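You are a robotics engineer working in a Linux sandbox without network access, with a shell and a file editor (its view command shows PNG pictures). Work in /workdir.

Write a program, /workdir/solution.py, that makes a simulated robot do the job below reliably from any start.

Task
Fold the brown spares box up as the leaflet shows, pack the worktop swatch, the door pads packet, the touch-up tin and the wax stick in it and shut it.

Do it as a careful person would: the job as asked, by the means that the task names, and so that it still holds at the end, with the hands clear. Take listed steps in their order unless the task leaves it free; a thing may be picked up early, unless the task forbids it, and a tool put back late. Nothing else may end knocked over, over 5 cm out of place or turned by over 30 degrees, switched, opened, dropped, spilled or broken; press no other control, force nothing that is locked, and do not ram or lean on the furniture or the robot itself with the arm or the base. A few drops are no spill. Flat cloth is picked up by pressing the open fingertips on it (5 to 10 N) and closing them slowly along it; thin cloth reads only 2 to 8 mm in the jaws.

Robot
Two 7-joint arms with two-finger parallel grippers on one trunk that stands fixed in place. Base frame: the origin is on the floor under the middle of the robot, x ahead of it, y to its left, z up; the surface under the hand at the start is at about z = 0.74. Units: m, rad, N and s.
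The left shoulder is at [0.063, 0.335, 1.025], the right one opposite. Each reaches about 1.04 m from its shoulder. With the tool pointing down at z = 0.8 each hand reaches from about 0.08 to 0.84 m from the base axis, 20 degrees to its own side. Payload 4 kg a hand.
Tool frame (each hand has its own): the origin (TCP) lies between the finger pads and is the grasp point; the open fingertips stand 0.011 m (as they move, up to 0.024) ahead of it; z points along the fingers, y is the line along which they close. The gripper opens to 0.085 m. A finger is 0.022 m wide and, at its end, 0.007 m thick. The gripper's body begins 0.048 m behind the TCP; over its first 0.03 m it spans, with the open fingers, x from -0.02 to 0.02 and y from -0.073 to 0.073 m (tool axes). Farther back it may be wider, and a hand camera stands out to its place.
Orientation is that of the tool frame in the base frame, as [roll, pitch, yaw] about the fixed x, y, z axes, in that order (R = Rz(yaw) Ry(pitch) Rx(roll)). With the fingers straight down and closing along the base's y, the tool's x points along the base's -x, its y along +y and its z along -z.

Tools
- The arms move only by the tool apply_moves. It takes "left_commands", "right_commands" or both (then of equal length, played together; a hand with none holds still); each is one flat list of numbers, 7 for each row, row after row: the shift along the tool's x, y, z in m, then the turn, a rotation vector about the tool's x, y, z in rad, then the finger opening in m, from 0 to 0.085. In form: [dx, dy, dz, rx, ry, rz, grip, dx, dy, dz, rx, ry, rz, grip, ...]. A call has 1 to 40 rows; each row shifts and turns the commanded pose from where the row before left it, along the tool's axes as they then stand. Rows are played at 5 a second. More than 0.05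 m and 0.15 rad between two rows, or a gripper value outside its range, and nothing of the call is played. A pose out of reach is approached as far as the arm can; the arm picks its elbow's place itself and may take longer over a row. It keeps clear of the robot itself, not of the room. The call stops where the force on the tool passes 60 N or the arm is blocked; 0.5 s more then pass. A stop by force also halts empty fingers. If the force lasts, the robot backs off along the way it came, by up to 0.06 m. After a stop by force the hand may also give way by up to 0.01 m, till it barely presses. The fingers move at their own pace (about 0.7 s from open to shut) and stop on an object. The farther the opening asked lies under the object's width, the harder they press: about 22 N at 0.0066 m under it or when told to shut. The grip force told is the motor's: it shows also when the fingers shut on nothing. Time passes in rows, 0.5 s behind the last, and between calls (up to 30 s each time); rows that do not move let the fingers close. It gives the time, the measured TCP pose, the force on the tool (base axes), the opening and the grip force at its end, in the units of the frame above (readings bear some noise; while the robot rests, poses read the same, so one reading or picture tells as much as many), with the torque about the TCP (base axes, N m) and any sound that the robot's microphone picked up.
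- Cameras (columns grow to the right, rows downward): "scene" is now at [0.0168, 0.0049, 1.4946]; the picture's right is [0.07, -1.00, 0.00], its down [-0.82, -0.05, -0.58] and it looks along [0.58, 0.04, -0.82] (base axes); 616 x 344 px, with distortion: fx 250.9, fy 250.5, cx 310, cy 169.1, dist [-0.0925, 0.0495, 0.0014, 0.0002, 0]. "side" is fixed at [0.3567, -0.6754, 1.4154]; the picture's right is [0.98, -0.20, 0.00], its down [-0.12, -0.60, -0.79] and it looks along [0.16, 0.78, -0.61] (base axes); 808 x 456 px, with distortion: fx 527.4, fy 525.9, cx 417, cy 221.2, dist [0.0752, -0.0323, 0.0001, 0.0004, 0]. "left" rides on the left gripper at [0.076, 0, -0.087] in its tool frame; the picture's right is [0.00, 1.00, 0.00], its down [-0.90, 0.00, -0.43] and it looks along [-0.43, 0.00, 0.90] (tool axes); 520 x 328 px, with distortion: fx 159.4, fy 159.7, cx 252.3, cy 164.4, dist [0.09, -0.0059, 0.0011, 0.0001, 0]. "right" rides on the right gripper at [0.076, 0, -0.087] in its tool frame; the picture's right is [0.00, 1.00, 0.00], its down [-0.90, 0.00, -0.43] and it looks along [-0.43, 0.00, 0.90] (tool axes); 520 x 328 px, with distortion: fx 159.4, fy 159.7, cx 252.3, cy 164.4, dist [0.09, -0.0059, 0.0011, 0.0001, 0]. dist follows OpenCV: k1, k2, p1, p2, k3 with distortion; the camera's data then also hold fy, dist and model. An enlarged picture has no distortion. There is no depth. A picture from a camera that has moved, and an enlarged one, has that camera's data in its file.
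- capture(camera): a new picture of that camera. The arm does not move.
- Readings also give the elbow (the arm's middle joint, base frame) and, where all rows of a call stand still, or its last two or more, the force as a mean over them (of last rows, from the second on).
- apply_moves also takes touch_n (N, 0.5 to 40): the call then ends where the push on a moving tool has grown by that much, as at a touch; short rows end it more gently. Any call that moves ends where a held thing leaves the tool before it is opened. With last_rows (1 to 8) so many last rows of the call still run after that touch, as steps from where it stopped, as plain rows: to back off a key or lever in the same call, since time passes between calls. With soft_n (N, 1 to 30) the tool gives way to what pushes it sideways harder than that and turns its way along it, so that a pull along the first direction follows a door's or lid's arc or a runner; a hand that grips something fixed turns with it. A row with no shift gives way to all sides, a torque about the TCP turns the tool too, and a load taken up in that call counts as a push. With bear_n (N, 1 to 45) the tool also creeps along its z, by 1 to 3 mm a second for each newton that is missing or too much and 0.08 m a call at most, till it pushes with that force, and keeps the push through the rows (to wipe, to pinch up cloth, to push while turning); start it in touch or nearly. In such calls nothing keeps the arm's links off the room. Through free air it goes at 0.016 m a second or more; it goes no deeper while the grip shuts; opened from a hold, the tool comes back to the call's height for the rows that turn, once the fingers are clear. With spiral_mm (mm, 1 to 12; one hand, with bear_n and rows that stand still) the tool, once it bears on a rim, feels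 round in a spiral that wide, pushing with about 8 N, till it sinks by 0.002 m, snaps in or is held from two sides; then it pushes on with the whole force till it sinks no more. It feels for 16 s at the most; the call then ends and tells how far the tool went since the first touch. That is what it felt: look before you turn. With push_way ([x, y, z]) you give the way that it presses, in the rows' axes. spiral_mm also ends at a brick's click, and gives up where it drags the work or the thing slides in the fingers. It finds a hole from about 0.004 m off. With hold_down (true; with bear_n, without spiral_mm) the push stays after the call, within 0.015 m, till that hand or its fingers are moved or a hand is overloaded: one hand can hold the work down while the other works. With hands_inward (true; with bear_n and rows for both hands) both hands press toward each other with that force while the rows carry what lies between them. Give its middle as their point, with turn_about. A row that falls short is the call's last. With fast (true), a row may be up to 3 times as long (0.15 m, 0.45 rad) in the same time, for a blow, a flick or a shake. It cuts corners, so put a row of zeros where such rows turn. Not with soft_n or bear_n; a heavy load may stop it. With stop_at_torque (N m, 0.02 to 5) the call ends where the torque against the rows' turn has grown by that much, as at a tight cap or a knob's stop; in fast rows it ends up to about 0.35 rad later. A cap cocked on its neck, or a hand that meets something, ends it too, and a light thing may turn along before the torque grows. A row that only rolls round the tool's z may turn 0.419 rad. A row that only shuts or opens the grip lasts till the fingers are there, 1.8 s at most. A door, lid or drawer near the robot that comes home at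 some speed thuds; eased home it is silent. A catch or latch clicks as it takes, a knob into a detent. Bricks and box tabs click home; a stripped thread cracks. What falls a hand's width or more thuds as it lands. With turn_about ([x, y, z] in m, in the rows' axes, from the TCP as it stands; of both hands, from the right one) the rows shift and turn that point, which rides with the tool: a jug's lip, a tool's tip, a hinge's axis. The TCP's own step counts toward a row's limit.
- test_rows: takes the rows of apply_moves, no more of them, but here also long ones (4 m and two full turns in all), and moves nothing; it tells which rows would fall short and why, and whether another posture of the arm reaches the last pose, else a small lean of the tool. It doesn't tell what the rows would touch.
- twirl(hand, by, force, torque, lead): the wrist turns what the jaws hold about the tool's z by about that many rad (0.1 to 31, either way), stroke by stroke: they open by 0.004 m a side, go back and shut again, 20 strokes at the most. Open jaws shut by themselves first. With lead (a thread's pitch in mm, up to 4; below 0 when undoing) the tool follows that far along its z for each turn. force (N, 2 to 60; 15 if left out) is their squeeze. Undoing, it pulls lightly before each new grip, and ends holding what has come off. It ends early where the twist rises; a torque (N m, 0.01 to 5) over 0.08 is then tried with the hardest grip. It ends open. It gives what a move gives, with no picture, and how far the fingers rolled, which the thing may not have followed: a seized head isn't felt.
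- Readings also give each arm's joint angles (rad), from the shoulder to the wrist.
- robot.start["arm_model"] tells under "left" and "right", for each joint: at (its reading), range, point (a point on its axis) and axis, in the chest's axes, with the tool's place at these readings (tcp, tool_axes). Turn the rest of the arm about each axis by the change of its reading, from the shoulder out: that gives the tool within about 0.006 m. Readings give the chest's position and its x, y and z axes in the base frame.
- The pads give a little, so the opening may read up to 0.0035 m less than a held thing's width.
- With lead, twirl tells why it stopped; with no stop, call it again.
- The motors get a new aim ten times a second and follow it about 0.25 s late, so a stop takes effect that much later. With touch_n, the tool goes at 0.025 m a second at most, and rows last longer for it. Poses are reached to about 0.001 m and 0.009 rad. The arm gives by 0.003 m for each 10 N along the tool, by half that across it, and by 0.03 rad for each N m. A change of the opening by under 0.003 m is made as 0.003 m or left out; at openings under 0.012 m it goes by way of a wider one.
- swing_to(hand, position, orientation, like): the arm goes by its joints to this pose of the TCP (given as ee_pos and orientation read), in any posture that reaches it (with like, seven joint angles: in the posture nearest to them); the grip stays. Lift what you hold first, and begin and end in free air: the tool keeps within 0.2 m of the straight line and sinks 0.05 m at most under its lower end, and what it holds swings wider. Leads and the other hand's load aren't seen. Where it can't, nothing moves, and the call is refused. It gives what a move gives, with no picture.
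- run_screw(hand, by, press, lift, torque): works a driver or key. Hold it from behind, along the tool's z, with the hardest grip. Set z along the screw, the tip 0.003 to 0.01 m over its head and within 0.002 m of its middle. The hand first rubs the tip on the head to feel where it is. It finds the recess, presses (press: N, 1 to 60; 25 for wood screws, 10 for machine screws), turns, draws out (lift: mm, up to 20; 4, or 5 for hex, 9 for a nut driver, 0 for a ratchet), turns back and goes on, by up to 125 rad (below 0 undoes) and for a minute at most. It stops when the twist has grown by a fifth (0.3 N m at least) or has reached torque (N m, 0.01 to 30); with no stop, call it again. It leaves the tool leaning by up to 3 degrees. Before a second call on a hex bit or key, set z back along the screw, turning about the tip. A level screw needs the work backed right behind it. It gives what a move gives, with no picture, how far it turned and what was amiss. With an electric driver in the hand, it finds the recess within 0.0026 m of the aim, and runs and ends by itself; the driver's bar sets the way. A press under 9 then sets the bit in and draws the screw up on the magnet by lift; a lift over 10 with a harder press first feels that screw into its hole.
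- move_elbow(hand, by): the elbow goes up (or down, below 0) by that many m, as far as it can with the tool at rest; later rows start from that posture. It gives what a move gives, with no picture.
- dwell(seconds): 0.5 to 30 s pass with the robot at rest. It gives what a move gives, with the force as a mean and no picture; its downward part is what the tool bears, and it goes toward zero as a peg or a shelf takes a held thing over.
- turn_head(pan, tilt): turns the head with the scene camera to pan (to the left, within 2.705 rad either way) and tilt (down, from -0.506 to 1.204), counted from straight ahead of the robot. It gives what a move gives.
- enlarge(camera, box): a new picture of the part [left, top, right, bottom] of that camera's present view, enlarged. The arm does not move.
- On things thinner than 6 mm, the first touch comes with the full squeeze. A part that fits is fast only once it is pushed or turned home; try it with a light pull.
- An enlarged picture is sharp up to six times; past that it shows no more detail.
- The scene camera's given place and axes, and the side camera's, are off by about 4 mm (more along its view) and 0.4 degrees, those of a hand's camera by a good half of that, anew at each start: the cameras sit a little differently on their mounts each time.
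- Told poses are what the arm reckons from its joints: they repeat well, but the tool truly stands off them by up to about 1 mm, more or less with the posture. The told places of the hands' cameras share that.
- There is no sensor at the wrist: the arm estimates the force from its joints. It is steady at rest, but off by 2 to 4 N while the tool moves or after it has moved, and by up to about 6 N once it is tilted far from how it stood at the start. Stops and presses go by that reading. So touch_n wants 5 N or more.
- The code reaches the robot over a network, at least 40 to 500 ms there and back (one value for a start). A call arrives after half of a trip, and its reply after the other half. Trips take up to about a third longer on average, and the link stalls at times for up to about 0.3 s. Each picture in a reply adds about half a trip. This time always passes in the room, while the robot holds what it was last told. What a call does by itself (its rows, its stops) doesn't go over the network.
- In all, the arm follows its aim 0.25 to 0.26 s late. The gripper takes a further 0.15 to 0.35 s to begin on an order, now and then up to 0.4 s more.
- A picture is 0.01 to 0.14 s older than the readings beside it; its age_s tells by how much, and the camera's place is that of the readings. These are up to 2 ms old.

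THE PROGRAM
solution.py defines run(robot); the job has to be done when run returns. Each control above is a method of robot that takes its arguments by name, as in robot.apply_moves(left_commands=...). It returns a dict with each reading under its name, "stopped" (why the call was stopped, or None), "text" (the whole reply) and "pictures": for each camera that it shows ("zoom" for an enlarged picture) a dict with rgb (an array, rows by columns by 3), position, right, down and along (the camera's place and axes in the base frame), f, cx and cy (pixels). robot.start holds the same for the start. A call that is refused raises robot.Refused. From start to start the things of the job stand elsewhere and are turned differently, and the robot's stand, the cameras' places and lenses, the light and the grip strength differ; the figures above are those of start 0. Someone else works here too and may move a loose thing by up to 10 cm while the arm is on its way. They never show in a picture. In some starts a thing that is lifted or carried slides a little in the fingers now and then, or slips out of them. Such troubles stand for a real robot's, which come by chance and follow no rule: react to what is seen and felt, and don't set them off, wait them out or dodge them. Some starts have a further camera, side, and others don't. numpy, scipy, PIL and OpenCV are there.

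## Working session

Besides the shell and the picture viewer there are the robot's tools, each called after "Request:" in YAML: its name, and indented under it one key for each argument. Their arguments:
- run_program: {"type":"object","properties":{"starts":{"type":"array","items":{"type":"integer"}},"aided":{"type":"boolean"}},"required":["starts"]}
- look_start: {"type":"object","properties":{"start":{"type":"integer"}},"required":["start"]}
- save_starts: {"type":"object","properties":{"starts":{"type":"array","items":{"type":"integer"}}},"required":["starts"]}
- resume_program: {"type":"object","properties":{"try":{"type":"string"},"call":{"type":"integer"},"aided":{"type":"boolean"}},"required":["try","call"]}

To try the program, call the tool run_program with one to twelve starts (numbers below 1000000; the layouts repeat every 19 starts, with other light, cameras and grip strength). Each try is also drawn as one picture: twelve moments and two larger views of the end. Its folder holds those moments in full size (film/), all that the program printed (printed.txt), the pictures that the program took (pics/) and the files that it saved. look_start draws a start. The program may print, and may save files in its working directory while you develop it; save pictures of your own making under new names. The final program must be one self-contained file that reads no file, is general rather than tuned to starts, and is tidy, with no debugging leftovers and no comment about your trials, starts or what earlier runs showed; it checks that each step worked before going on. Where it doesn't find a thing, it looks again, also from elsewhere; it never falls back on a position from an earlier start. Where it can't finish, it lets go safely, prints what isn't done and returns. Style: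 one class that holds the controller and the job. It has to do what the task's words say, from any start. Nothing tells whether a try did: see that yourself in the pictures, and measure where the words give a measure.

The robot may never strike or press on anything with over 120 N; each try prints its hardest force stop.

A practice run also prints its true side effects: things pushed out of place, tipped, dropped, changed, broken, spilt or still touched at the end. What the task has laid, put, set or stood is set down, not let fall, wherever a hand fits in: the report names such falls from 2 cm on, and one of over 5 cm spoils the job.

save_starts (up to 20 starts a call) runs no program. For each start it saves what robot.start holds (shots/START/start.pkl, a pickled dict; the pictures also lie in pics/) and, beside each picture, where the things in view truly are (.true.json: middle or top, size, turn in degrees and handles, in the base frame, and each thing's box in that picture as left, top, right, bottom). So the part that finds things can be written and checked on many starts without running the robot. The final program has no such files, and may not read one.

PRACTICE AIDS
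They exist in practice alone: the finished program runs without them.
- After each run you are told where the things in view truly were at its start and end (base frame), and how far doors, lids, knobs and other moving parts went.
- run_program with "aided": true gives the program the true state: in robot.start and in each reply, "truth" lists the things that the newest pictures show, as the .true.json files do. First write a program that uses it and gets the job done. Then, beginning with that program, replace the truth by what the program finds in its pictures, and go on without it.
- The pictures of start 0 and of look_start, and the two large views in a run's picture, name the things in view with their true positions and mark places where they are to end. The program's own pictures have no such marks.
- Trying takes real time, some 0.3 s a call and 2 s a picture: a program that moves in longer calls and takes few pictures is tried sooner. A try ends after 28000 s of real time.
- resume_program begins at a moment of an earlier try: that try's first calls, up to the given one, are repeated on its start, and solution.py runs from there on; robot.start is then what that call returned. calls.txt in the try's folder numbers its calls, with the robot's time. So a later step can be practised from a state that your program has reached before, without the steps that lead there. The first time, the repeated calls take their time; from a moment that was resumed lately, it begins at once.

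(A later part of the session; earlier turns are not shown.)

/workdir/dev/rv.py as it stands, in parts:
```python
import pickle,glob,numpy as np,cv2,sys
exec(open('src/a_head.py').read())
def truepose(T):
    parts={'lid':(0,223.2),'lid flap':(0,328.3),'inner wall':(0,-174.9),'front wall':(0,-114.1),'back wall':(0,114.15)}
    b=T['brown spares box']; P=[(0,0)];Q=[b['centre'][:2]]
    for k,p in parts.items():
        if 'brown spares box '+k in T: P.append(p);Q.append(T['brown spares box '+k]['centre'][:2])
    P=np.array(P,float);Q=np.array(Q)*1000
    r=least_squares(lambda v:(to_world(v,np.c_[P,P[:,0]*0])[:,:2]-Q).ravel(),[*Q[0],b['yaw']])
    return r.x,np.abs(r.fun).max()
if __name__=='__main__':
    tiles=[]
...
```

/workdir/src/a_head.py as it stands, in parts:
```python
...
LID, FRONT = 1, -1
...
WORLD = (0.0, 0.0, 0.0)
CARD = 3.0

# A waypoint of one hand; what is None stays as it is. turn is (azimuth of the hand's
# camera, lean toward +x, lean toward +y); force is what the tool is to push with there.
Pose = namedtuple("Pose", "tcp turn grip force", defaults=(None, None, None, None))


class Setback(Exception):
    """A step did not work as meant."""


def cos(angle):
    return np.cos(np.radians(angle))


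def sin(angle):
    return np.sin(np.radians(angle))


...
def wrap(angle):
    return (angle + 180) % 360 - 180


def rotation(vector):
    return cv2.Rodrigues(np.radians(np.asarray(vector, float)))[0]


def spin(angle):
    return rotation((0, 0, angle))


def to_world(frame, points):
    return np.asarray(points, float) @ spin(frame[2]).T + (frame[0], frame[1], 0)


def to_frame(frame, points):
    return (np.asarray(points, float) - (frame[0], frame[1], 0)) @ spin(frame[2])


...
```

View /tmp/m.png

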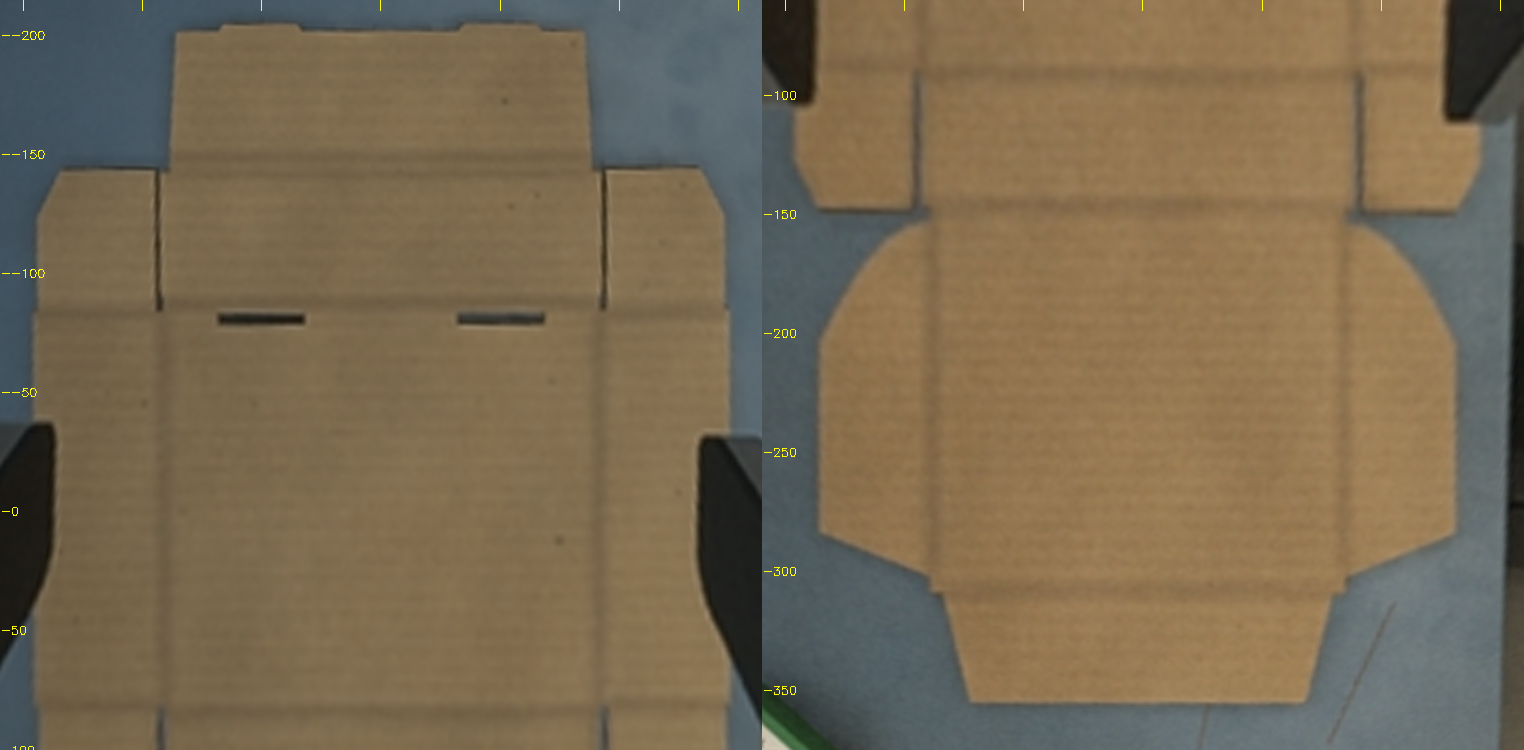

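```bash
cd /workdir; python - <<'E'
s=open('src/a_head.py').read()
s=s.replace('''

class Setback(Exception):''','''
# A picture without distortion, with its camera's name, place, axes and lens.
View = namedtuple("View", "camera rgb origin axes focus centre")


class Setback(Exception):''')
s+='''

def band(inner_half, inner_y, outer_half, outer_y):
    return [(inner_half, inner_y), (outer_half, outer_y), (-outer_half, outer_y), (-inner_half, inner_y)]


def blank_panels():
    """Each panel's parent and its rim on the flat blank; the rim starts and ends on its crease."""
    panels = {"floor": (None, band(91.6, -86.6, 91.6, 86.6)),
              "front": ("floor", band(91.5, -86.6, 91.5, -141.6)),
              "top": ("front", band(89, -141.6, 89, -148.3)),
              "inner": ("top", band(89, -148.3, 86.5, -201.5)),
              "back": ("floor", band(91.5, 86.6, 91.5, 141.7)),
              "lid": ("back", band(87, 141.7, 87, 304.7)),
              "flap": ("lid", band(82, 304.7, 72, 352))}
    for side, name in SIDES.items():
        panels[f"{name} side"] = ("floor", np.multiply(
            [(91.6, -84.5), (146.7, -84.5), (146.7, 84.5), (91.6, 84.5)], (side, 1)))
        panels[f"{name} wing"] = ("lid", np.multiply(
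            [(87, 148), (97, 151), (106, 157), (117, 169), (127, 184), (135, 201), (135, 280), (87, 298)], (side, 1)))
        for end, end_name in ENDS.items():
            panels[f"{name} {end_name} ear"] = (f"{name} side", np.multiply(
                [(93.5, 83.3), (93.5, 143), (135, 143), (145, 123), (145, 83.3)], (side, end)))
    return {name: (parent, np.insert(np.array(rim, float), 2, CARD / 2, axis=1))
            for name, (parent, rim) in panels.items()}


PANELS = blank_panels()


def fold_up(folds):
    """Each panel's rim and its normal in the box frame, with the creases at these angles."""
    placed, shape = {None: (np.eye(3), np.zeros(3))}, {}
    for name, (parent, rim) in PANELS.items():
        crease, out = rim[0] - rim[-1], rim[1] - rim[0]
        crease *= np.sign(crease[0] * out[1] - crease[1] * out[0]) / np.linalg.norm(crease)
        bend, (axes, origin) = rotation(crease * folds.get(name, 0)), placed[parent]
        axes, origin = placed[name] = axes @ bend, origin + axes @ (rim[0] - bend @ rim[0])
        shape[name] = (rim @ axes.T + origin, axes[:, 2])
    return shape


def project(view, points):
    rays = (points - view.origin) @ view.axes.T
    return rays[..., :2] / np.maximum(rays[..., 2:], 1) * view.focus + view.centre


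def sample(image, pixels):
    return cv2.remap(image, pixels.astype(np.float32), None, cv2.INTER_LINEAR, borderValue=(np.nan,) * 3)


def warmth(rgb):
    """Above CARD_WARMTH on brown card, below TABLE_WARMTH on the blue table."""
    return np.log((rgb[..., 0] + 10) / (rgb[..., 2] + 10))
'''
s=s.replace('''CARD = 3.0
''','''CARD = 3.0
SIDES = {1: "far", -1: "near"}
ENDS = {LID: "back", FRONT: "front"}
CARD_WARMTH, TABLE_WARMTH = 0.3, -0.1
''')
open('src/a_head.py','w').write(s)
E
cat > dev/t1.py <<'E'
import sys; sys.path.insert(0,'dev')
from rv import *
np.set_printoptions(precision=2,suppress=True,linewidth=200)
S=fold_up({})
for f in sorted(glob.glob('runs/04[78]*/views.pkl')):
    D,T=pickle.load(open(f,'rb')); pose,e=truepose(T); o=f[5:18]
    for v in D['near']+D['turned']:
        v=View(*v); m=np.zeros(v.rgb.shape[:2],np.uint8)
        for r,n in S.values(): cv2.fillPoly(m,[project(v,to_world(pose,r)).round().astype(np.int32)],1)
        rgb=cv2.GaussianBlur(v.rgb.astype(np.float32),(0,0),1); w=warmth(rgb); br=rgb.max(2)>60
        i=(cv2.erode(m,np.ones((15,15)))>0)&br; ring=(cv2.dilate(m,np.ones((41,41)))>0)&(cv2.dilate(m,np.ones((15,15)))==0)&br&(w<0.02)
        o+=' |%s %s'%(np.percentile(w[i],(3,50)),np.percentile(w[ring],(50,90)))
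    print(o)
E
python dev/t1.py
```

```text
047_start9/vi |[0.48 0.52] [-0.2  -0.15] |[0.4  0.44] [-0.23 -0.17] |[0.51 0.55] [-0.14 -0.09] |[0.41 0.44] [-0.27 -0.18] |[0.51 0.55] [-0.15 -0.09]
048_start1900 |[0.37 0.4 ] [-0.34 -0.29] |[0.39 0.43] [-0.24 -0.2 ] |[0.36 0.39] [-0.28 -0.23] |[0.39 0.42] [-0.28 -0.22] |[0.34 0.39] [-0.32 -0.27]
048_start1907 |[0.46 0.5 ] [-0.22 -0.  ] |[0.46 0.51] [-0.16 -0.1 ] |[0.38 0.43] [-0.25 -0.14] |[0.44 0.5 ] [-0.22 -0.14] |[0.39 0.43] [-0.26 -0.08]
048_start1911 |[0.33 0.38] [-0.35 -0.13] |[0.29 0.34] [-0.34 -0.25] |[0.29 0.33] [-0.33 -0.04] |[0.29 0.34] [-0.38 -0.21] |[0.29 0.33] [-0.37 -0.05]
048_start1913 |[0.27 0.31] [-0.38 -0.08] |[0.31 0.35] [-0.35 -0.29] |[0.3  0.33] [-0.33 -0.29] |[0.3  0.35] [-0.34 -0.27] |[0.3  0.34] [-0.35 -0.28]
048_start1917 |[0.48 0.51] [-0.21 -0.04] |[0.42 0.46] [-0.22 -0.15] |[0.38 0.41] [-0.23 -0.19] |[0.42 0.45] [-0.25 -0.19] |[0.35 0.41] [-0.27 -0.24]
048_start1918 |[0.49 0.52] [-0.21 -0.01] |[0.42 0.45] [-0.23 -0.19] |[0.48 0.51] [-0.18 -0.15] |[0.42 0.44] [-0.27 -0.2 ] |[0.47 0.5 ] [-0.2  -0.15]
```

```bash
cd /workdir; python - <<'E'
s=open('src/a_head.py').read()
s=s.replace('CARD_WARMTH, TABLE_WARMTH = 0.3, -0.1','CARD_WARMTH, TABLE_WARMTH = 0.55, 0.25')
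s=s.replace('''def warmth(rgb):
    """Above CARD_WARMTH on brown card, below TABLE_WARMTH on the blue table."""
    return np.log((rgb[..., 0] + 10) / (rgb[..., 2] + 10))
''','''def warmth(rgb):
    return np.log(rgb[..., 0] / rgb[..., 2])


def table_colour(picture):
    """The mean colour of the bluest part of a picture."""
    bright = picture[picture.max(2) > 50] + 10.0
    return bright[np.argsort(warmth(bright))[len(bright) // 50:len(bright) // 7]].mean(0)


def evidence(rgb):
    """1 on card, -1 on the table and 0 on anything else; colours count from the table's."""
    lit, warm = rgb.mean(-1) > 0.55, warmth(rgb)
    return lit * ((warm > CARD_WARMTH) * 1.0 - (warm < TABLE_WARMTH))


def corrected(view, error):
    """The view with its camera shifted and turned by so much, in the camera's axes."""
    return view._replace(origin=view.origin + error[:3] @ view.axes, axes=rotation(error[3:]) @ view.axes)


def silhouette(polygons, size):
    mask = np.zeros(size[:2], np.uint8)
    for polygon in polygons:
        cv2.fillPoly(mask, [np.round(np.clip(polygon, -9999, 9999) * 16).astype(np.int32)], 1, shift=4)
    return mask


def rim_marks(rim):
    """Weights of a rim's corners that give points along its cut edges, and each edge's way."""
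    points, ways, corners = [], [], np.eye(len(rim))
    for index, length in enumerate(np.linalg.norm(np.diff(rim, axis=0), axis=1)):
        way = corners[index + 1] - corners[index]
        for part in np.linspace(0, 1, int(length / 5) + 2)[1:-1]:
            points.append(corners[index] + way * part)
            ways.append(way / length)
    return np.array(points), np.array(ways)


MARKS = {name: rim_marks(rim) for name, (_, rim) in PANELS.items()}


def rims(frame, folds):
    """For points along all rims: the point, its rim's way, half the card's thickness, the panel's middle."""
    marks = []
    for name, (rim, normal) in fold_up(folds).items():
        points, ways = (weights @ rim for weights in MARKS[name])
        marks.append(np.stack(np.broadcast_arrays(points, ways, normal * CARD / 2, rim.mean(0) - points)))
    marks = np.concatenate(marks, axis=1) @ spin(frame[2]).T
    marks[0] += (frame[0], frame[1], 0)
    return marks


def find_outline(view, frame, folds, reach):
    """Finds the card's outline within reach of the model's. Gives which rim points were
    found, the outward way at each, and how far along that way the outline lies."""
    points, ways, _, inward = rims(frame, folds)
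    pixels = project(view, points)
    out = (project(view, points + ways) - pixels)[:, ::-1] * (1, -1)
    out *= -np.sign((out * (project(view, points + inward) - pixels)).sum(1, keepdims=True))
    out /= np.linalg.norm(out, axis=1, keepdims=True) + 1e-9
    mask = silhouette([project(view, to_world(frame, rim)) for rim, _ in fold_up(folds).values()], view.rgb.shape)
    free = sample(mask.astype(np.float32), pixels[:, None] + out[:, None] * [[2.5], [5], [8]]).sum(1) == 0
    span = int(2 * reach * view.focus / np.linalg.norm(points.mean(0) - view.origin)) + 10
    steps = np.arange(-span, span + 1) / 2
    colours = np.nan_to_num(sample(view.rgb, pixels[:, None] + out[:, None] * steps[:, None]), nan=0.01)
    warm, lit = warmth(colours), colours.mean(2) > 0.5
    drop = (warm[:, 6:-10] - warm[:, 10:-6]) * (1 - 0.5 * (steps[8:-8] / steps[-1]) ** 2)
    drop *= lit[:, :-16] & lit[:, 16:] & (warm[:, :-16] > CARD_WARMTH) & (warm[:, :-16] - warm[:, 16:] > 0.3)
    found = np.flatnonzero(free & (drop.max(1) > 0.06))
    start = drop[found].argmax(1)
    window = np.take_along_axis(warm[found], start[:, None] + np.arange(17), axis=1)
    share = np.clip((window - window[:, -1:]) / (window[:, :1] - window[:, -1:]), 0, 1)
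    return found, out[found], (pixels * out).sum(1)[found] + steps[start] + share.sum(1) / 2 - 0.25


def outline_misses(view, marks, outline):
    """By how many pixels the model's rims miss the outline that was found."""
    found, out, target = outline
    points, thickness = marks[0, found], marks[2, found]
    faces = [(project(view, points + sign * thickness) * out).sum(1) for sign in (1, -1)]
    return np.maximum(*faces) - target
''')
open('src/a_head.py','w').write(s)
E
cat > dev/t2.py <<'E'
import sys,time; sys.path.insert(0,'dev')
from rv import *
np.set_printoptions(precision=2,suppress=True,linewidth=200)
def prep(D):
    tint={}; out={}
    for k,vs in D.items():
        out[k]=[]
        for v in vs:
            v=View(*v); tint.setdefault(v.camera,table_colour(v.rgb))
            out[k].append(v._replace(rgb=((cv2.GaussianBlur(v.rgb.astype(np.float32),(0,0),0.7)+10)/tint[v.camera]).astype(np.float32)))
    return out
def calib(views,frame):
    names=sorted({v.camera for v in views}); x=np.r_[frame,np.zeros(6*len(names))]
    sig=np.concatenate([np.r_[[3,3,5,.3,.3,.3]]*(1 if n=='scene' else .55) for n in names])
    fix=lambda v,x:corrected(v,x[3+6*names.index(v.camera):][:6])
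    for reach in (12,5,2.5):
        O=[find_outline(fix(v,x),x[:3],{},reach) for v in views]
        def res(x):
            m=rims(x[:3],{})
            return np.concatenate([outline_misses(fix(v,x),m,o) for v,o in zip(views,O)]+[x[3:]/sig*1.0])
        r=least_squares(res,x,loss='soft_l1',f_scale=reach/5,x_scale='jac',max_nfev=15); x=r.x
    return x,O,[outline_misses(fix(v,x),rims(x[:3],{}),o) for v,o in zip(views,O)],[fix(v,x) for v in views]
if __name__=='__main__':
  acc={}
  for f in sorted(glob.glob('runs/04[78]*/views.pkl')):
    D,T=pickle.load(open(f,'rb')); pose,e=truepose(T); D=prep(D); t=time.time()
    x,O,R,V=calib(D['near']+D['turned'],pose+(3,-3,1))
    print(f[5:18],x[:3]-pose,[len(r) for r in R],np.array([np.median(np.abs(r)) for r in R]),np.array([np.median(r) for r in R]),'%.1fs'%(time.time()-t)); print('     ',x[3:])
    for v,o,r in zip(V,O,R):
        P=rims(x[:3],{})[0]
        for i,e in zip(o[0],r): acc.setdefault(i,[]).append(-e*np.linalg.norm(P[i]-v.origin)/v.focus)
  P=rims((0,0,0),{})[0]; im=np.full((700,1200,3),255,np.uint8)
  for i,e in acc.items():
    if len(e)<3: continue
    m=np.median(e); p=(int((P[i,1]+220)*2),int((P[i,0]+170)*2))
    cv2.circle(im,p,1+int(abs(m)*5),(0,0,255) if m>0 else (255,0,0),1)
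  cv2.circle(im,(30,30),6,(0,0,255),1); cv2.putText(im,'+1mm (outline further out)',(45,35),0,.5,(0,0,0))
  cv2.imwrite('/tmp/m.png',im)
E
python dev/t2.py
```

```text
047_start9/vi [-0.24 -0.77  0.13] [316, 186, 205, 206, 251] [0.22 0.17 0.2  0.16 0.13] [ 0.01  0.02 -0.02  0.01 -0.04] 0.4s
      [-1.22  1.64 -0.4   0.02 -0.12  0.21 -0.8   3.   -0.69  0.07 -0.43 -0.12  3.9   6.59  6.05 -0.72 -0.09 -0.07]
048_start1900 [ 0.88  0.03 -0.01] [316, 145, 141, 242, 246] [0.2  0.19 0.2  0.14 0.18] [ 0.03  0.04 -0.01 -0.02  0.12] 0.5s
      [-0.29  1.67  2.34 -0.04  0.07  0.07 -0.85  1.    1.02 -0.14 -0.09  0.24  8.81  7.53 -0.04 -0.36  0.17 -0.18]
048_start1907 [1.54 0.25 0.01] [299, 162, 155, 172, 225] [0.16 0.18 0.15 0.24 0.18] [0.03 0.08 0.04 0.12 0.02] 0.4s
      [-1.15  4.72 -0.05  0.08  0.22  0.1   0.08 -0.01  4.01 -0.05 -0.37  0.11 -5.61  1.89  4.39 -0.61 -0.53 -0.2 ]
048_start1911 [-1.21  0.94  0.22] [302, 150, 133, 242, 193] [0.24 0.35 0.21 0.19 0.19] [ 0.04 -0.   -0.11 -0.04 -0.11] 0.4s
      [-0.22 -0.51  4.23  0.36 -0.31 -0.17 -3.21  0.76  3.37 -0.1  -0.23  0.03  1.05  5.52 -2.38 -0.15 -0.32 -0.06]
048_start1913 [ 0.65  0.48 -0.04] [305, 90, 151, 178, 184] [0.16 0.24 0.14 0.23 0.16] [ 0.02 -0.04 -0.01  0.06 -0.02] 0.4s
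      [ 0.34 -2.75 -1.68  0.35 -0.1  -0.11 -0.41  0.5   0.95 -0.2  -0.21 -0.14 -7.43  0.55 -0.91 -0.27 -0.48 -0.69]
048_start1917 [0.21 0.47 0.03] [306, 168, 144, 229, 222] [0.15 0.19 0.26 0.15 0.21] [ 0.03 -0.   -0.13 -0.04 -0.06] 0.4s
      [ 2.32  2.18  3.48  0.05 -0.18 -0.02 -0.7   1.13 -3.11  0.17 -0.02 -0.12 -1.62  3.84  2.12 -0.15 -0.01  0.11]
048_start1918 [-0.64  0.29  0.17] [302, 220, 173, 251, 224] [0.15 0.24 0.32 0.3  0.27] [0.03 0.11 0.27 0.08 0.15] 0.4s
      [-0.77  4.88 -3.48  0.11 -0.1   0.36  0.72 -2.3   2.68 -0.24  0.01  0.11 -1.92  4.09  2.09 -0.03 -0.13  0.15]
```

View /tmp/m.png

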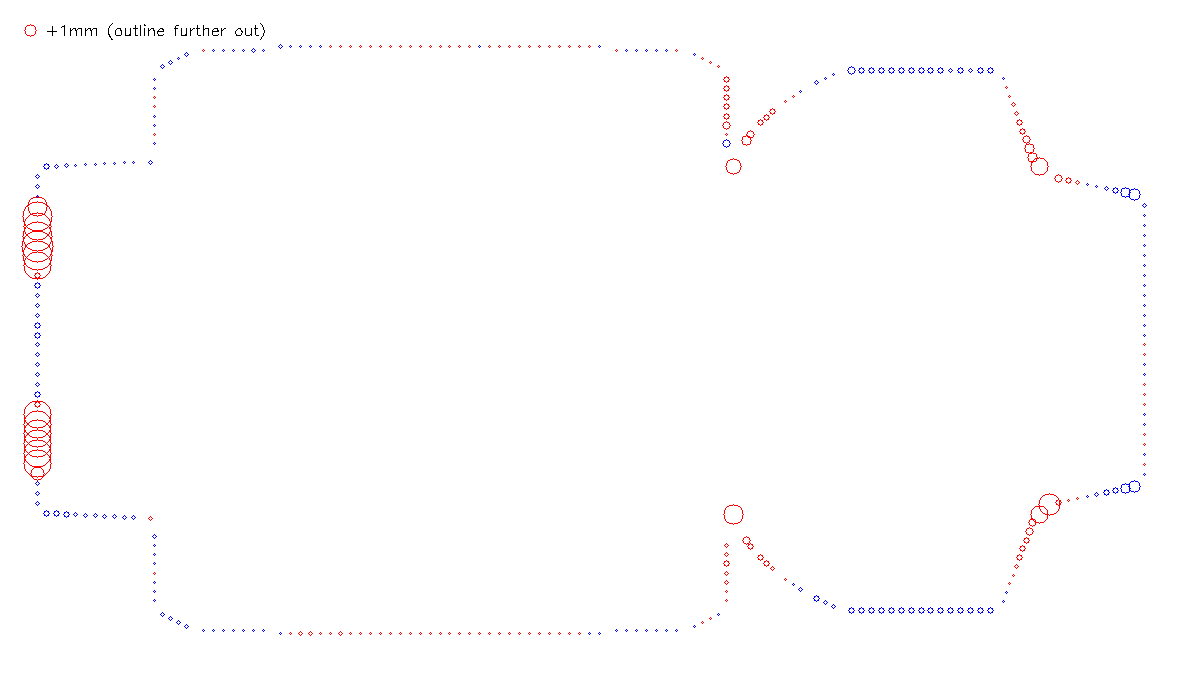

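```bash
cd /workdir; python - <<'E'
s=open('src/a_head.py').read()
s=s.replace('''def band(inner_half, inner_y, outer_half, outer_y):
    return [(inner_half, inner_y), (outer_half, outer_y), (-outer_half, outer_y), (-inner_half, inner_y)]
''','''def band(*right_half):
    return [*right_half, *((-x, y) for x, y in right_half[::-1])]
''')
a=s.index('    panels = {"floor"'); b=s.index('    for side, name in SIDES')
s=s[:a]+'''    panels = {"floor": (None, band((91.6, -86.6), (91.6, 86.6))),
              "front": ("floor", band((91.5, -86.6), (91.5, -141.6))),
              "top": ("front", band((89, -141.6), (89, -148.3))),
              "inner": ("top", band((89, -148.3), (86.1, -201.2), (68, -201.2), (66, -204.2), (34, -204.2),
                                    (32, -201.2))),
              "back": ("floor", band((91.5, 86.6), (91.5, 141.7))),
              "lid": ("back", band((87, 141.7), (87, 304.7))),
              "flap": ("lid", band((82.8, 304.7), (71, 352)))}
'''+s[b:]
s=s.replace("[(87, 148), (97, 151), (106, 157), (117, 169), (127, 184), (135, 201), (135, 280), (87, 298)], (side, 1)))","[(87, 147), (97, 150.3), (106, 156.6), (117, 169), (127, 184), (134.5, 201), (134.5, 280), (87, 299)],\n            (side, 1)))")
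open('src/a_head.py','w').write(s)
E
python dev/t2.py | grep start
cat > dev/t3.py <<'E'
import sys,time; sys.path.insert(0,'dev')
from t2 import *
rows=[]
for n in ('worktop swatch','door pads packet','touch-up tin','wax stick'):
  for kind in ('head','hand'):
    row=[]
    for f in sorted(glob.glob('runs/04[78]*/views.pkl')):
        D,T=pickle.load(open(f,'rb')); pose,e=truepose(T); D=prep(D); t=T[n]
        X,Y=np.meshgrid(np.arange(-55,55,.55),np.arange(-40,40,.55)); P=to_world((t['centre'][0]*1000,t['centre'][1]*1000,t['yaw']),np.stack([X,-Y,X*0+t['size'][2]*1000],-1))
        im=X[...,None]*np.zeros(3)
        for v in (D['table'] if kind=='head' else D['near'][1:]+D['turned']):
            c=sample(v.rgb,project(v,P))
            if np.isfinite(c).mean()>0.9: im=np.nan_to_num(c); break
        row.append(im)
        if im.max()>0 and kind=='hand':
            def ft(x,y): c=im[int((y+40)/.55)-1:int((y+40)/.55)+2,int((x+55)/.55)-1:int((x+55)/.55)+2].mean((0,1)); return np.array([warmth(c),np.log(c[1]**2/c[0]/c[2])/2,c.mean()])
            print(n[:6],f[13:18],*[ft(*p) for p in {'w':((0,0),(30,0),(0,-37)),'d':((0,-17),(0,19),(0,-37)),'t':((0,0),(0,18),(0,-18),(0,-37))}[n[0]]])
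    rows.append(np.hstack(row))
cv2.imwrite('/tmp/m.png',np.clip(np.vstack(rows)*100,0,255).astype(np.uint8)[:,:,::-1])
E
python dev/t3.py
```

```text
047_start9/vi [-0.17 -0.72  0.13] [310, 183, 203, 202, 250] [0.12 0.2  0.13 0.12 0.1 ] [-0.01  0.03 -0.02 -0.03 -0.07] 0.4s
048_start1900 [ 0.83  0.04 -0.01] [312, 144, 138, 240, 242] [0.11 0.14 0.09 0.11 0.08] [ 0.01  0.06 -0.03 -0.04  0.04] 0.5s
048_start1907 [1.66 0.24 0.04] [293, 159, 155, 168, 222] [0.09 0.12 0.12 0.15 0.11] [0.02 0.06 0.04 0.07 0.  ] 0.4s
048_start1911 [-1.18  0.83  0.18] [298, 146, 131, 235, 192] [0.1  0.31 0.19 0.15 0.15] [ 0.02  0.   -0.12 -0.05 -0.12] 0.4s
048_start1913 [ 0.79  0.5  -0.  ] [300, 86, 149, 174, 179] [0.09 0.07 0.09 0.17 0.1 ] [ 0.01 -0.03 -0.01  0.   -0.03] 0.4s
048_start1917 [0.25 0.38 0.  ] [300, 164, 140, 228, 219] [0.08 0.19 0.17 0.11 0.19] [ 0.02  0.03 -0.16 -0.05 -0.12] 0.4s
048_start1918 [-0.45  0.07  0.19] [297, 213, 172, 248, 220] [0.1  0.15 0.24 0.25 0.25] [-0.    0.06  0.21  0.11  0.18] 0.4s
workto t1911 [0.36 0.   1.76] [ 0.37 -0.    1.54] [-0.06 -0.01  0.97]
workto t1913 [0.42 0.01 1.88] [0.44 0.01 1.84] [ 0.04 -0.    0.93]
workto t1917 [0.36 0.   1.75] [0.39 0.01 1.37] [ 0.02 -0.01  1.01]
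door p t1900 [0.27 0.29 1.05] [0.31 0.1  1.61] [0.04 0.1  0.46]
door p t1907 [0.21 0.35 0.94] [0.31 0.05 1.76] [0.14 0.   0.94]
door p t1913 [0.26 0.17 0.99] [0.19 0.25 0.93] [0.09 0.02 0.65]
door p t1917 [0.16 0.34 0.89] [0.26 0.09 1.44] [ 0.02 -0.    0.92]
door p t1918 [0.23 0.35 0.85] [0.27 0.18 1.32] [ 0.09 -0.    0.99]
touch- t1907 [ 0.33 -0.01  1.62] [ 0.22 -0.06  0.98] [ 0.15 -0.05  0.88] [ 0.1  -0.01  1.07]
touch- t1913 [0.39 0.01 1.99] [ 0.11 -0.05  0.82] [ 0.22 -0.04  0.96] [ 0.04 -0.01  0.72]
touch- t1917 [0.18 0.02 0.32] [0.15 0.01 0.31] [0.18 0.02 0.33] [0.12 0.02 0.24]
wax st t9/vi [0.22 0.03 0.38] [0.26 0.05 0.31] [0.24 0.05 0.37]
wax st t1907 [ 0.3  -0.01  1.4 ] [0.97 0.04 1.02] [0.   0.   0.79]
wax st t1911 [0.28 0.01 0.41] [0.27 0.02 0.42] [0.28 0.03 0.41]
wax st t1913 [ 0.34 -0.    1.95] [1.   0.04 1.21] [-0.03 -0.01  1.09]
wax st t1917 [ 0.29 -0.01  1.56] [0.99 0.05 1.12] [-0.07  0.    0.89]
wax st t1918 [0.25 0.05 0.3 ] [0.19 0.02 0.3 ] [0.05 0.02 0.86]
```

View /tmp/m.png

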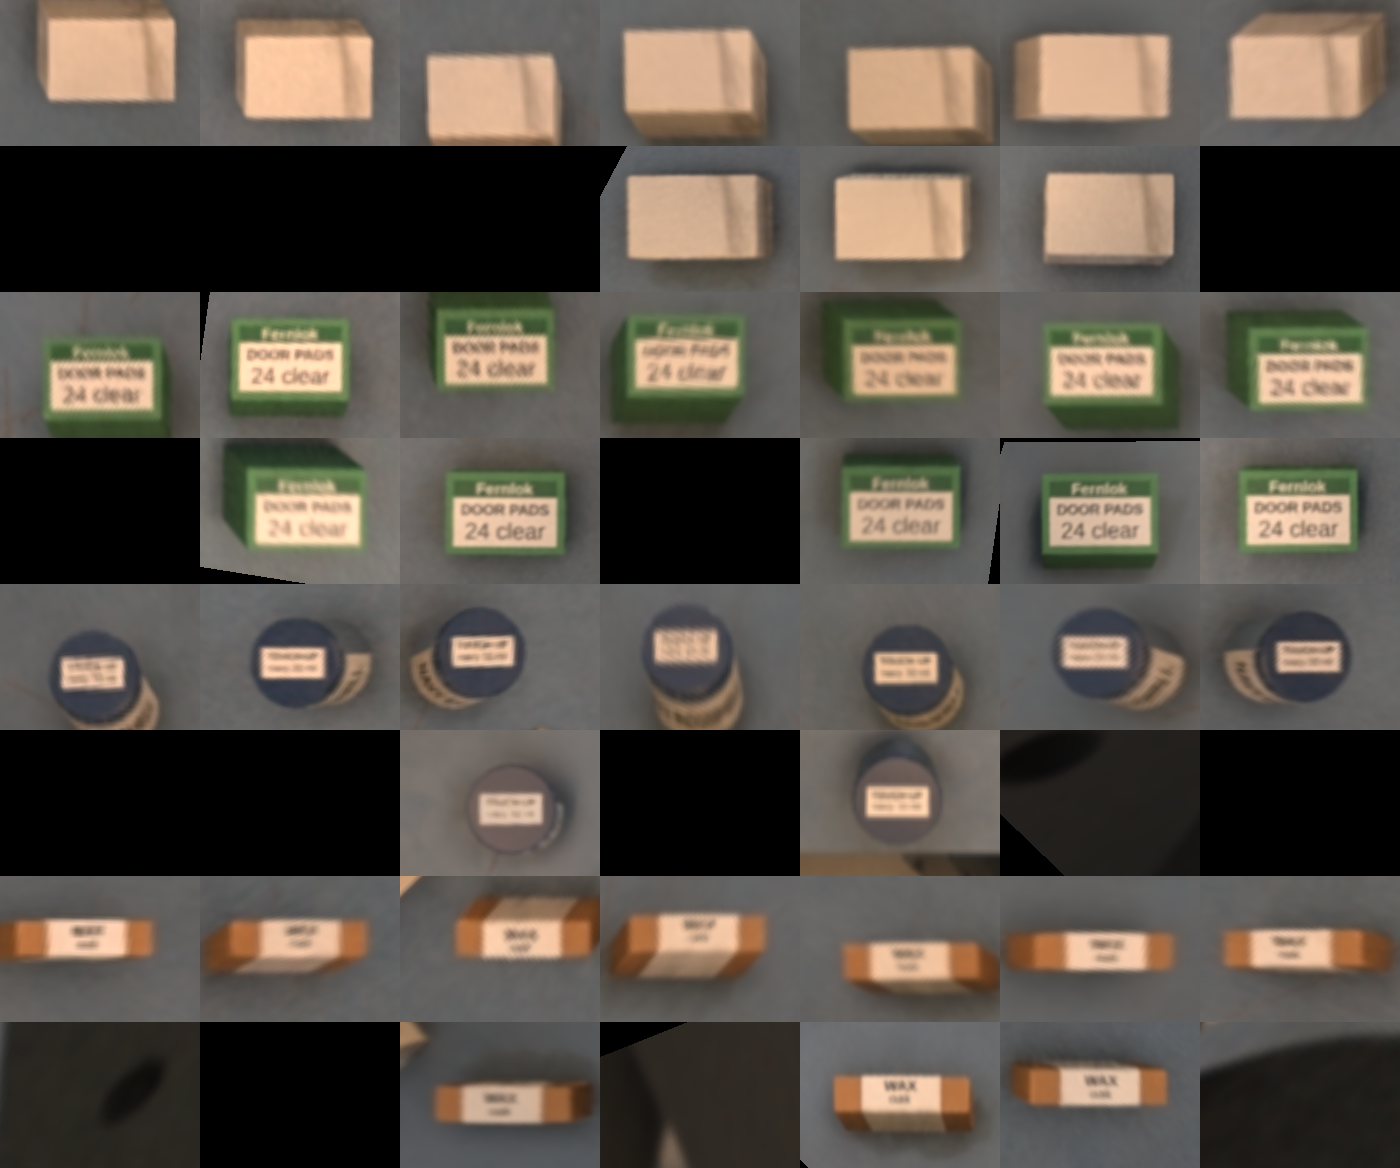

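```bash
cd /workdir; python - <<'E'
s=open('src/a_head.py').read()
s=s.replace('''

class Setback(Exception):''','''
# Colours are given as multiples of the table's. A label is (length, width, shift across).
Item = namedtuple("Item", "length width height colour label")
TABLE, BROWN, PRINT = (1.0, 1.0, 1.0), (1.85, 1.38, 0.95), (1.85, 1.55, 1.3)
TIN = "touch-up tin"
ITEMS = {"worktop swatch": Item(70, 45, 20, (2.1, 1.75, 1.45), (0, 0, 0)),
         "door pads packet": Item(65, 45, 20, (0.8, 1.1, 0.65), (58, 28, 4.5)),
         TIN: Item(50, 50, 26, (0.66, 0.7, 0.8), (35, 17, 0)),
         "wax stick": Item(75, 20, 18, (1.75, 1.05, 0.65), (44, 20, 0))}


class Setback(Exception):''')
s+='''

def grid(centre, half_size, step, z):
    """Points of a level plane; rows run along x and columns along y."""
    x, y = (middle + step * np.arange(-(half // step), half // step + 1) for middle, half in zip(centre, half_size))
    return np.stack(np.broadcast_arrays(x[:, None], y[None], z), -1).astype(float)


def plan(views, points):
    """The colours that the views show at these points."""
    colours = np.full(points.shape, np.nan, np.float32)
    for view in views:
        colours = np.where(np.isnan(colours), sample(view.rgb, project(view, points)), colours)
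    return np.nan_to_num(colours, nan=0.3)


def best_match(image, template, method, mask=None):
    """The best score of a template in an image, and the pixel under the template's middle."""
    scores = cv2.matchTemplate(image.astype(np.float32), template.astype(np.float32), method, mask=mask)
    scores[~np.isfinite(scores)] = 0
    corner = np.unravel_index(scores.argmax(), scores.shape)
    return scores[corner], tuple(np.add(corner, np.array(template.shape[:2]) // 2))


def search_box(views, folds, guess, half_size, yaws, step=4):
    """The rough frame of the box, from its silhouette as the head sees it on the table."""
    eye, points = views[0].origin, grid(guess, np.add(half_size, 400), step, 0)
    seen, middle, best = evidence(plan(views, points)), 400 // step, (-np.inf, None)
    for yaw in yaws:
        corners = [to_world((*guess[:2], yaw), rim) for rim, _ in fold_up(folds).values()]
        shadows = [eye + (rim - eye) * eye[2] / (eye[2] - rim[:, 2:]) for rim in corners]
        mask = silhouette([(rim[:, :2] - guess[:2])[:, ::-1] / step + middle for rim in shadows], (2 * middle + 1,) * 2)
        score, pixel = best_match(seen, 2.0 * mask - cv2.dilate(mask, np.ones((9, 9))), cv2.TM_CCORR)
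        if score > best[0]:
            best = score, np.array([*points[pixel][:2], yaw])
    return best[1]


def features(rgb):
    red, green, blue = np.moveaxis(np.log(rgb), -1, 0)
    return np.stack([(red + green + blue) / 3, red - blue, 2 * green - red - blue], -1)


def likeness(name, yaw, slant, step, ground):
    """How an item looks on a plan at its top's height, where its foot is seen shifted by slant,
    and the mask of it with a little ground round it."""
    item, points = ITEMS[name], grid((0, 0), (60, 60), step, 0)
    colours, mask = np.ones(points.shape) * ground, np.zeros(points.shape[:2], np.float32)
    for depth in np.linspace(1, 0, 8):
        x, y, _ = np.moveaxis(to_frame((*depth * slant, yaw), points), -1, 0)
        outside = np.hypot(x, y) - item.width / 2 if name == TIN else np.maximum(
            abs(x) - item.length / 2, abs(y) - item.width / 2)
        off_label = np.maximum(abs(x) - item.label[0] / 2, abs(y - item.label[2]) - item.label[1] / 2)
        for distance, colour in ((outside, item.colour), (off_label, PRINT)):
            share = np.clip(0.5 - distance / step, 0, 1)[..., None]
            colours += share * (np.multiply(colour, 0.6 if depth and name != TIN else 1) - colours)
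        mask[outside < 7] = 1
    return cv2.GaussianBlur(features(colours), (0, 0), 0.7), mask


def match_item(name, views, centre, half_size, yaws, step, foot=0, ground=TABLE, taken=()):
    """The likeness, from 0 to 1, and the frame of the item's best match round this centre."""
    top, eye = foot + ITEMS[name].height, views[0].origin
    points = grid(centre, np.add(half_size, 60), step, top)
    colours = plan(views, points)
    for place in taken:
        colours[np.linalg.norm(points[..., :2] - place[:2], axis=-1) < 38] = ground
    seen, slant = features(colours), (eye[:2] - centre[:2]) * (top - foot) / (eye[2] - foot)
    best = (-np.inf, None)
    for yaw in yaws:
        template, mask = likeness(name, yaw, slant, step, ground)
        score, pixel = best_match(seen, template, cv2.TM_CCOEFF_NORMED, mask)
        if score > best[0]:
            best = score, np.array([*points[pixel][:2], yaw])
    return best
'''
open('src/a_head.py','w').write(s)
E
cat > dev/t4.py <<'E'
import sys,time; sys.path.insert(0,'dev')
from t2 import *
print(cv2.__version__)
for f in sorted(glob.glob('runs/04[78]*/views.pkl')):
    D,T=pickle.load(open(f,'rb')); pose,e=truepose(T); D=prep(D); t=time.time()
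    fr=search_box(D['table'],{},np.array([560,0.]),(200,300),range(0,360,5),8); d=fr-pose; d[2]=wrap(d[2])
    P=grid((400,0),(150,450),2,0); tb=evidence(plan(D['table'],P))<0
    run=cv2.erode(tb.astype(np.uint8),np.ones((9,1)),anchor=(0,0)); e=P[run.argmax(0),0,0][run.any(0)]
    P2=grid((400,pose[1]),(150,450),2,0); tb=evidence(plan(D['turned'],P2))<0
    run=cv2.erode(tb.astype(np.uint8),np.ones((9,1)),anchor=(0,0)); e2=P2[run.argmax(0),0,0][run.any(0)]
    print(f[5:18],d,'%.1fs'%(time.time()-t),np.percentile(e,(5,15,30)),np.percentile(e2,(5,15,30))); t=time.time()
    for n in ITEMS:
        tr=np.r_[np.array(T[n]['centre'][:2])*1000,T[n]['yaw']]
        s1,p=match_item(n,D['table'],np.array([640,0.]),(300,660),range(0,180,15),3)
        s2,q=max((match_item(n,D['table'],p,(9,9),p[2]+k+np.arange(-12,13,3),1) for k in (0,180)),key=lambda r:r[0])
        s3,w=match_item(n,D['table'],np.array([640,0.]),(300,660),range(0,180,15),3,taken=[p])
        o='   %s %.2f %.2f %s second %.2f %s'%(n[:6],s1,s2,(q-tr+(0,0,90))%(1e9,1e9,180)*(0,0,1)-(0,0,90)+(q-tr)*(1,1,0),s3,w)
        for v in D['near'][1:]+D['turned']:
            s,h=match_item(n,[v],q,(20,20),q[2]+np.arange(-8,9,2),.7)
            if s>.6: o+=' | %.2f %s'%(s,np.r_[(h-tr)[:2],(h[2]-tr[2]+90)%180-90])
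        print(o)
    print('%.1fs'%(time.time()-t))
E
python dev/t4.py
```

```text
4.12.0
047_start9/vi [-2.58  0.74  1.44] 0.2s [336. 336. 336.] [350. 352. 352.]
   workto 0.92 0.95 [-8.  4. -1.] second 0.67 [ 742. -243.   75.]
   door p 0.81 0.90 [-5.  5.  1.] second 0.51 [478. 384.   0.]
   touch- 0.67 0.60 [-8.  5. -1.] second 0.52 [745. 243.  15.]
   wax st 0.85 0.88 [-8.  5. -1.] second 0.54 [769. 249.  15.] | 0.61 [-0.3 -0.6 -1. ]
11.2s
048_start1900 [3.57 4.13 1.11] 0.1s [344. 346. 346.] [350. 350. 352.]
   workto 0.93 0.95 [2. 5. 1.] second 0.68 [862. 213.  90.] | 0.82 [ 2.7 -1.3 -1. ]
   door p 0.84 0.90 [3. 6. 0.] second 0.50 [403. 312.   0.] | 0.86 [ 1.6 -3.8  0. ] | 0.85 [ 1.6  1.1 -2. ]
   touch- 0.70 0.75 [2. 5. 1.] second 0.48 [745. 342.   0.] | 0.82 [ 2.7 -1.3 -1. ]
   wax st 0.83 0.88 [ 1.  6. -1.] second 0.53 [766. 327. 150.]
11.3s
048_start1907 [-8.13  6.8   1.45] 0.1s [340. 382. 382.] [406. 406. 406.]
   workto 0.91 0.92 [-13.   3.   1.] second 0.68 [817.  60.   0.]
   door p 0.62 0.89 [-7.  4.  4.] second 0.54 [706. 327.   0.] | 0.83 [2.8 0.5 0. ] | 0.82 [ 3.5 -1.6  0. ]
   touch- 0.73 0.72 [-10.   2.   1.] second 0.47 [ 781. -147.   90.] | 0.74 [ 6.1 -2.9  1. ] | 0.83 [4.  4.1 1. ]
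   wax st 0.87 0.88 [-13.   3.  -1.] second 0.49 [703. 375.  15.] | 0.85 [ 3.1  3.7 -1. ]
11.1s
048_start1911 [-0.96  9.19  1.87] 0.1s [336. 394. 396.] [396. 398. 400.]
   workto 0.88 0.92 [1. 7. 0.] second 0.71 [919. -30.  90.] | 0.93 [1.  4.9 0. ]
   door p 0.82 0.89 [5. 8. 0.] second 0.55 [583. 411.   0.]
   touch- 0.70 0.52 [ 2. 10.  1.] second 0.47 [865. 240.  90.]
   wax st 0.78 0.87 [2. 8. 0.] second 0.50 [571. 429. 105.]
11.2s
048_start1913 [-1.25  4.03  0.9 ] 0.1s [338. 338. 340.] [350. 352. 352.]
   workto 0.91 0.94 [-9. -4.  0.] second 0.65 [775. -15.   0.] | 0.91 [0.1 0.9 0. ]
   door p 0.66 0.89 [1. 3. 1.] second 0.54 [490. 360.  75.] | 0.85 [ 0.3  1.6 -1. ]
   touch- 0.70 0.72 [-6. -3.  0.] second 0.50 [670. 171.  45.] | 0.81 [1.  1.9 0. ]
   wax st 0.89 0.88 [-8.  1.  0.] second 0.54 [697. 162.   0.] | 0.87 [ 0.4 -0.4  0. ] | 0.66 [2.5 4.5 0. ]
11.2s
048_start1917 [ 2.4   4.62 -2.76] 0.2s [342.5 344.  344. ] [346. 346. 346.]
   workto 0.88 0.94 [ 3.  0. -1.] second 0.69 [772.  75.  90.] | 0.92 [ 3.7  4.2 -1. ]
   door p 0.76 0.90 [ 0. -1.  0.] second 0.50 [562. 354.   0.] | 0.86 [0.  1.1 0. ]
   touch- 0.66 0.60 [4. 0. 1.] second 0.53 [742. 261.  15.]
   wax st 0.81 0.88 [ 3.  0. -1.] second 0.54 [766. 249. 165.] | 0.88 [-1.2  4.2 -1. ]
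11.2s
048_start1918 [ 2.93 -3.25 -0.71] 0.1s [338. 346. 394.] [402. 402. 402.]
   workto 0.85 0.92 [3. 2. 0.] second 0.66 [784. 297.  90.]
   door p 0.65 0.90 [ 6. -2.  0.] second 0.51 [706. 474.   0.] | 0.83 [-1.  -0.6  0. ]
   touch- 0.79 0.71 [3. 3. 1.] second 0.50 [715. 363.  30.]
   wax st 0.75 0.88 [4. 3. 2.] second 0.54 [739. 354.   0.]
10.9s
```

```bash
cd /workdir
cat > dev/lay.py <<'E'
import numpy as np, itertools
from scipy.optimize import differential_evolution
I={'swatch':(70,45),'packet':(65,45),'tin':(50,50),'wax':(75,20)}
def rectpts(hx,y0,y1,n=5):
    xs=np.linspace(-hx,hx,n); ys=np.linspace(y0,y1,n)
    return np.array([(x,y) for x in xs for y in (y0,y1)]+[(x,y) for y in ys for x in (-hx,hx)])
def tf(P,p):
    c,s=np.cos(np.radians(p[2])),np.sin(np.radians(p[2])); return P@np.array([[c,s],[-s,c]])+p[:2]
def sd(n,p,P):
    c,s=np.cos(np.radians(p[2])),np.sin(np.radians(p[2])); Q=(P-p[:2])@np.array([[c,-s],[s,c]])
    if n=='tin': return (np.hypot(*Q.T)-25).min()
    d=np.abs(Q)-np.array(I[n])/2
    return (np.hypot(*np.maximum(d,0).T)+np.minimum(d.max(1),0)).min()
BODY={n:(np.array([(25*np.cos(a),25*np.sin(a)) for a in np.linspace(0,6.283,25)]) if n=='tin' else rectpts(l/2,-w/2,w/2,7)) for n,(l,w) in I.items()}
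FING={n:np.vstack([rectpts(11,-w/2-9.5,w/2+9.5,3),rectpts(7.5,-w/2-15.5,w/2+15.5,3)]) for n,(l,w) in I.items()}
KN={n:rectpts(14,-w/2-34,w/2+34,3) for n,(l,w) in I.items()}
def clear(P,order):
    c={}
    for i,n in enumerate(order):
        B=tf(BODY[n],P[n]); K=tf(KN[n],P[n]); F=tf(FING[n],P[n])
        c[n+' in']=min(78-np.abs(B[:,0]).max(),B[:,1].min()+67,72-B[:,1].max())
        c[n+' kn']=min(90-np.abs(K[:,0]).max(),K[:,1].min()+78.4,np.maximum(82-K[:,1],np.minimum(30-np.abs(K[:,0]),120-K[:,1])).min())
        for m in order[:i]: c[n+'/'+m]=min(sd(m,P[m],np.vstack([B,F])),sd(n,P[n],tf(BODY[m],P[m])))
    return c
if __name__=='__main__':
    rng=np.random.default_rng(0); res=[]
    from scipy.optimize import minimize
    import time; t0=time.time()
    while time.time()-t0<300:
        order=list(rng.permutation(list(I))); az=rng.choice([0,90],4)
        mk=lambda x:{n:np.array([x[2*i],x[2*i+1],az[i]]) for i,n in enumerate(order)}
        x0=np.r_[np.array([(-35,-35),(35,-35),(35,35),(-35,35)])[rng.permutation(4)].ravel()+rng.normal(0,15,8),-10]
        r=minimize(lambda x:-x[8],x0,method='SLSQP',constraints={'type':'ineq','fun':lambda x:np.array(list(clear(mk(x),order).values()))-x[8]},options={'maxiter':40})
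        res.append((min(clear(mk(r.x),order).values()),{n:p.round(0).tolist() for n,p in mk(r.x).items()}))
    res.sort(key=lambda r:-r[0])
    for r in res[:8]: print('%.1f'%r[0],{str(k):v for k,v in r[1].items()})
    print(len(res))
E
python dev/lay.py
```

```text
4.3 {'swatch': [39.0, 18.0, 0.0], 'tin': [24.0, -38.0, 90.0], 'packet': [-39.0, -16.0, 0.0], 'wax': [-12.0, 55.0, 0.0]}
4.1 {'tin': [11.0, -38.0, 90.0], 'swatch': [39.0, 21.0, 0.0], 'packet': [-41.0, 6.0, 0.0], 'wax': [-12.0, 58.0, 0.0]}
4.0 {'packet': [27.0, 34.0, 90.0], 'tin': [27.0, -35.0, 90.0], 'wax': [-37.0, 34.0, 0.0], 'swatch': [-37.0, -18.0, 0.0]}
4.0 {'tin': [27.0, 32.0, 90.0], 'swatch': [-38.0, 22.0, 0.0], 'packet': [30.0, -29.0, 90.0], 'wax': [-34.0, -30.0, 0.0]}
4.0 {'tin': [27.0, 31.0, 90.0], 'packet': [28.0, -31.0, 90.0], 'wax': [-36.0, -30.0, 0.0], 'swatch': [-39.0, 22.0, 0.0]}
4.0 {'swatch': [-30.0, -26.0, 90.0], 'tin': [-26.0, 42.0, 90.0], 'wax': [34.0, -30.0, 0.0], 'packet': [42.0, 22.0, 0.0]}
4.0 {'swatch': [-29.0, -27.0, 90.0], 'wax': [36.0, -30.0, 0.0], 'tin': [-20.0, 37.0, 90.0], 'packet': [42.0, 22.0, 0.0]}
4.0 {'swatch': [29.0, -28.0, 90.0], 'tin': [20.0, 43.0, 90.0], 'packet': [-42.0, 22.0, 0.0], 'wax': [-36.0, -30.0, 0.0]}
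4239
```

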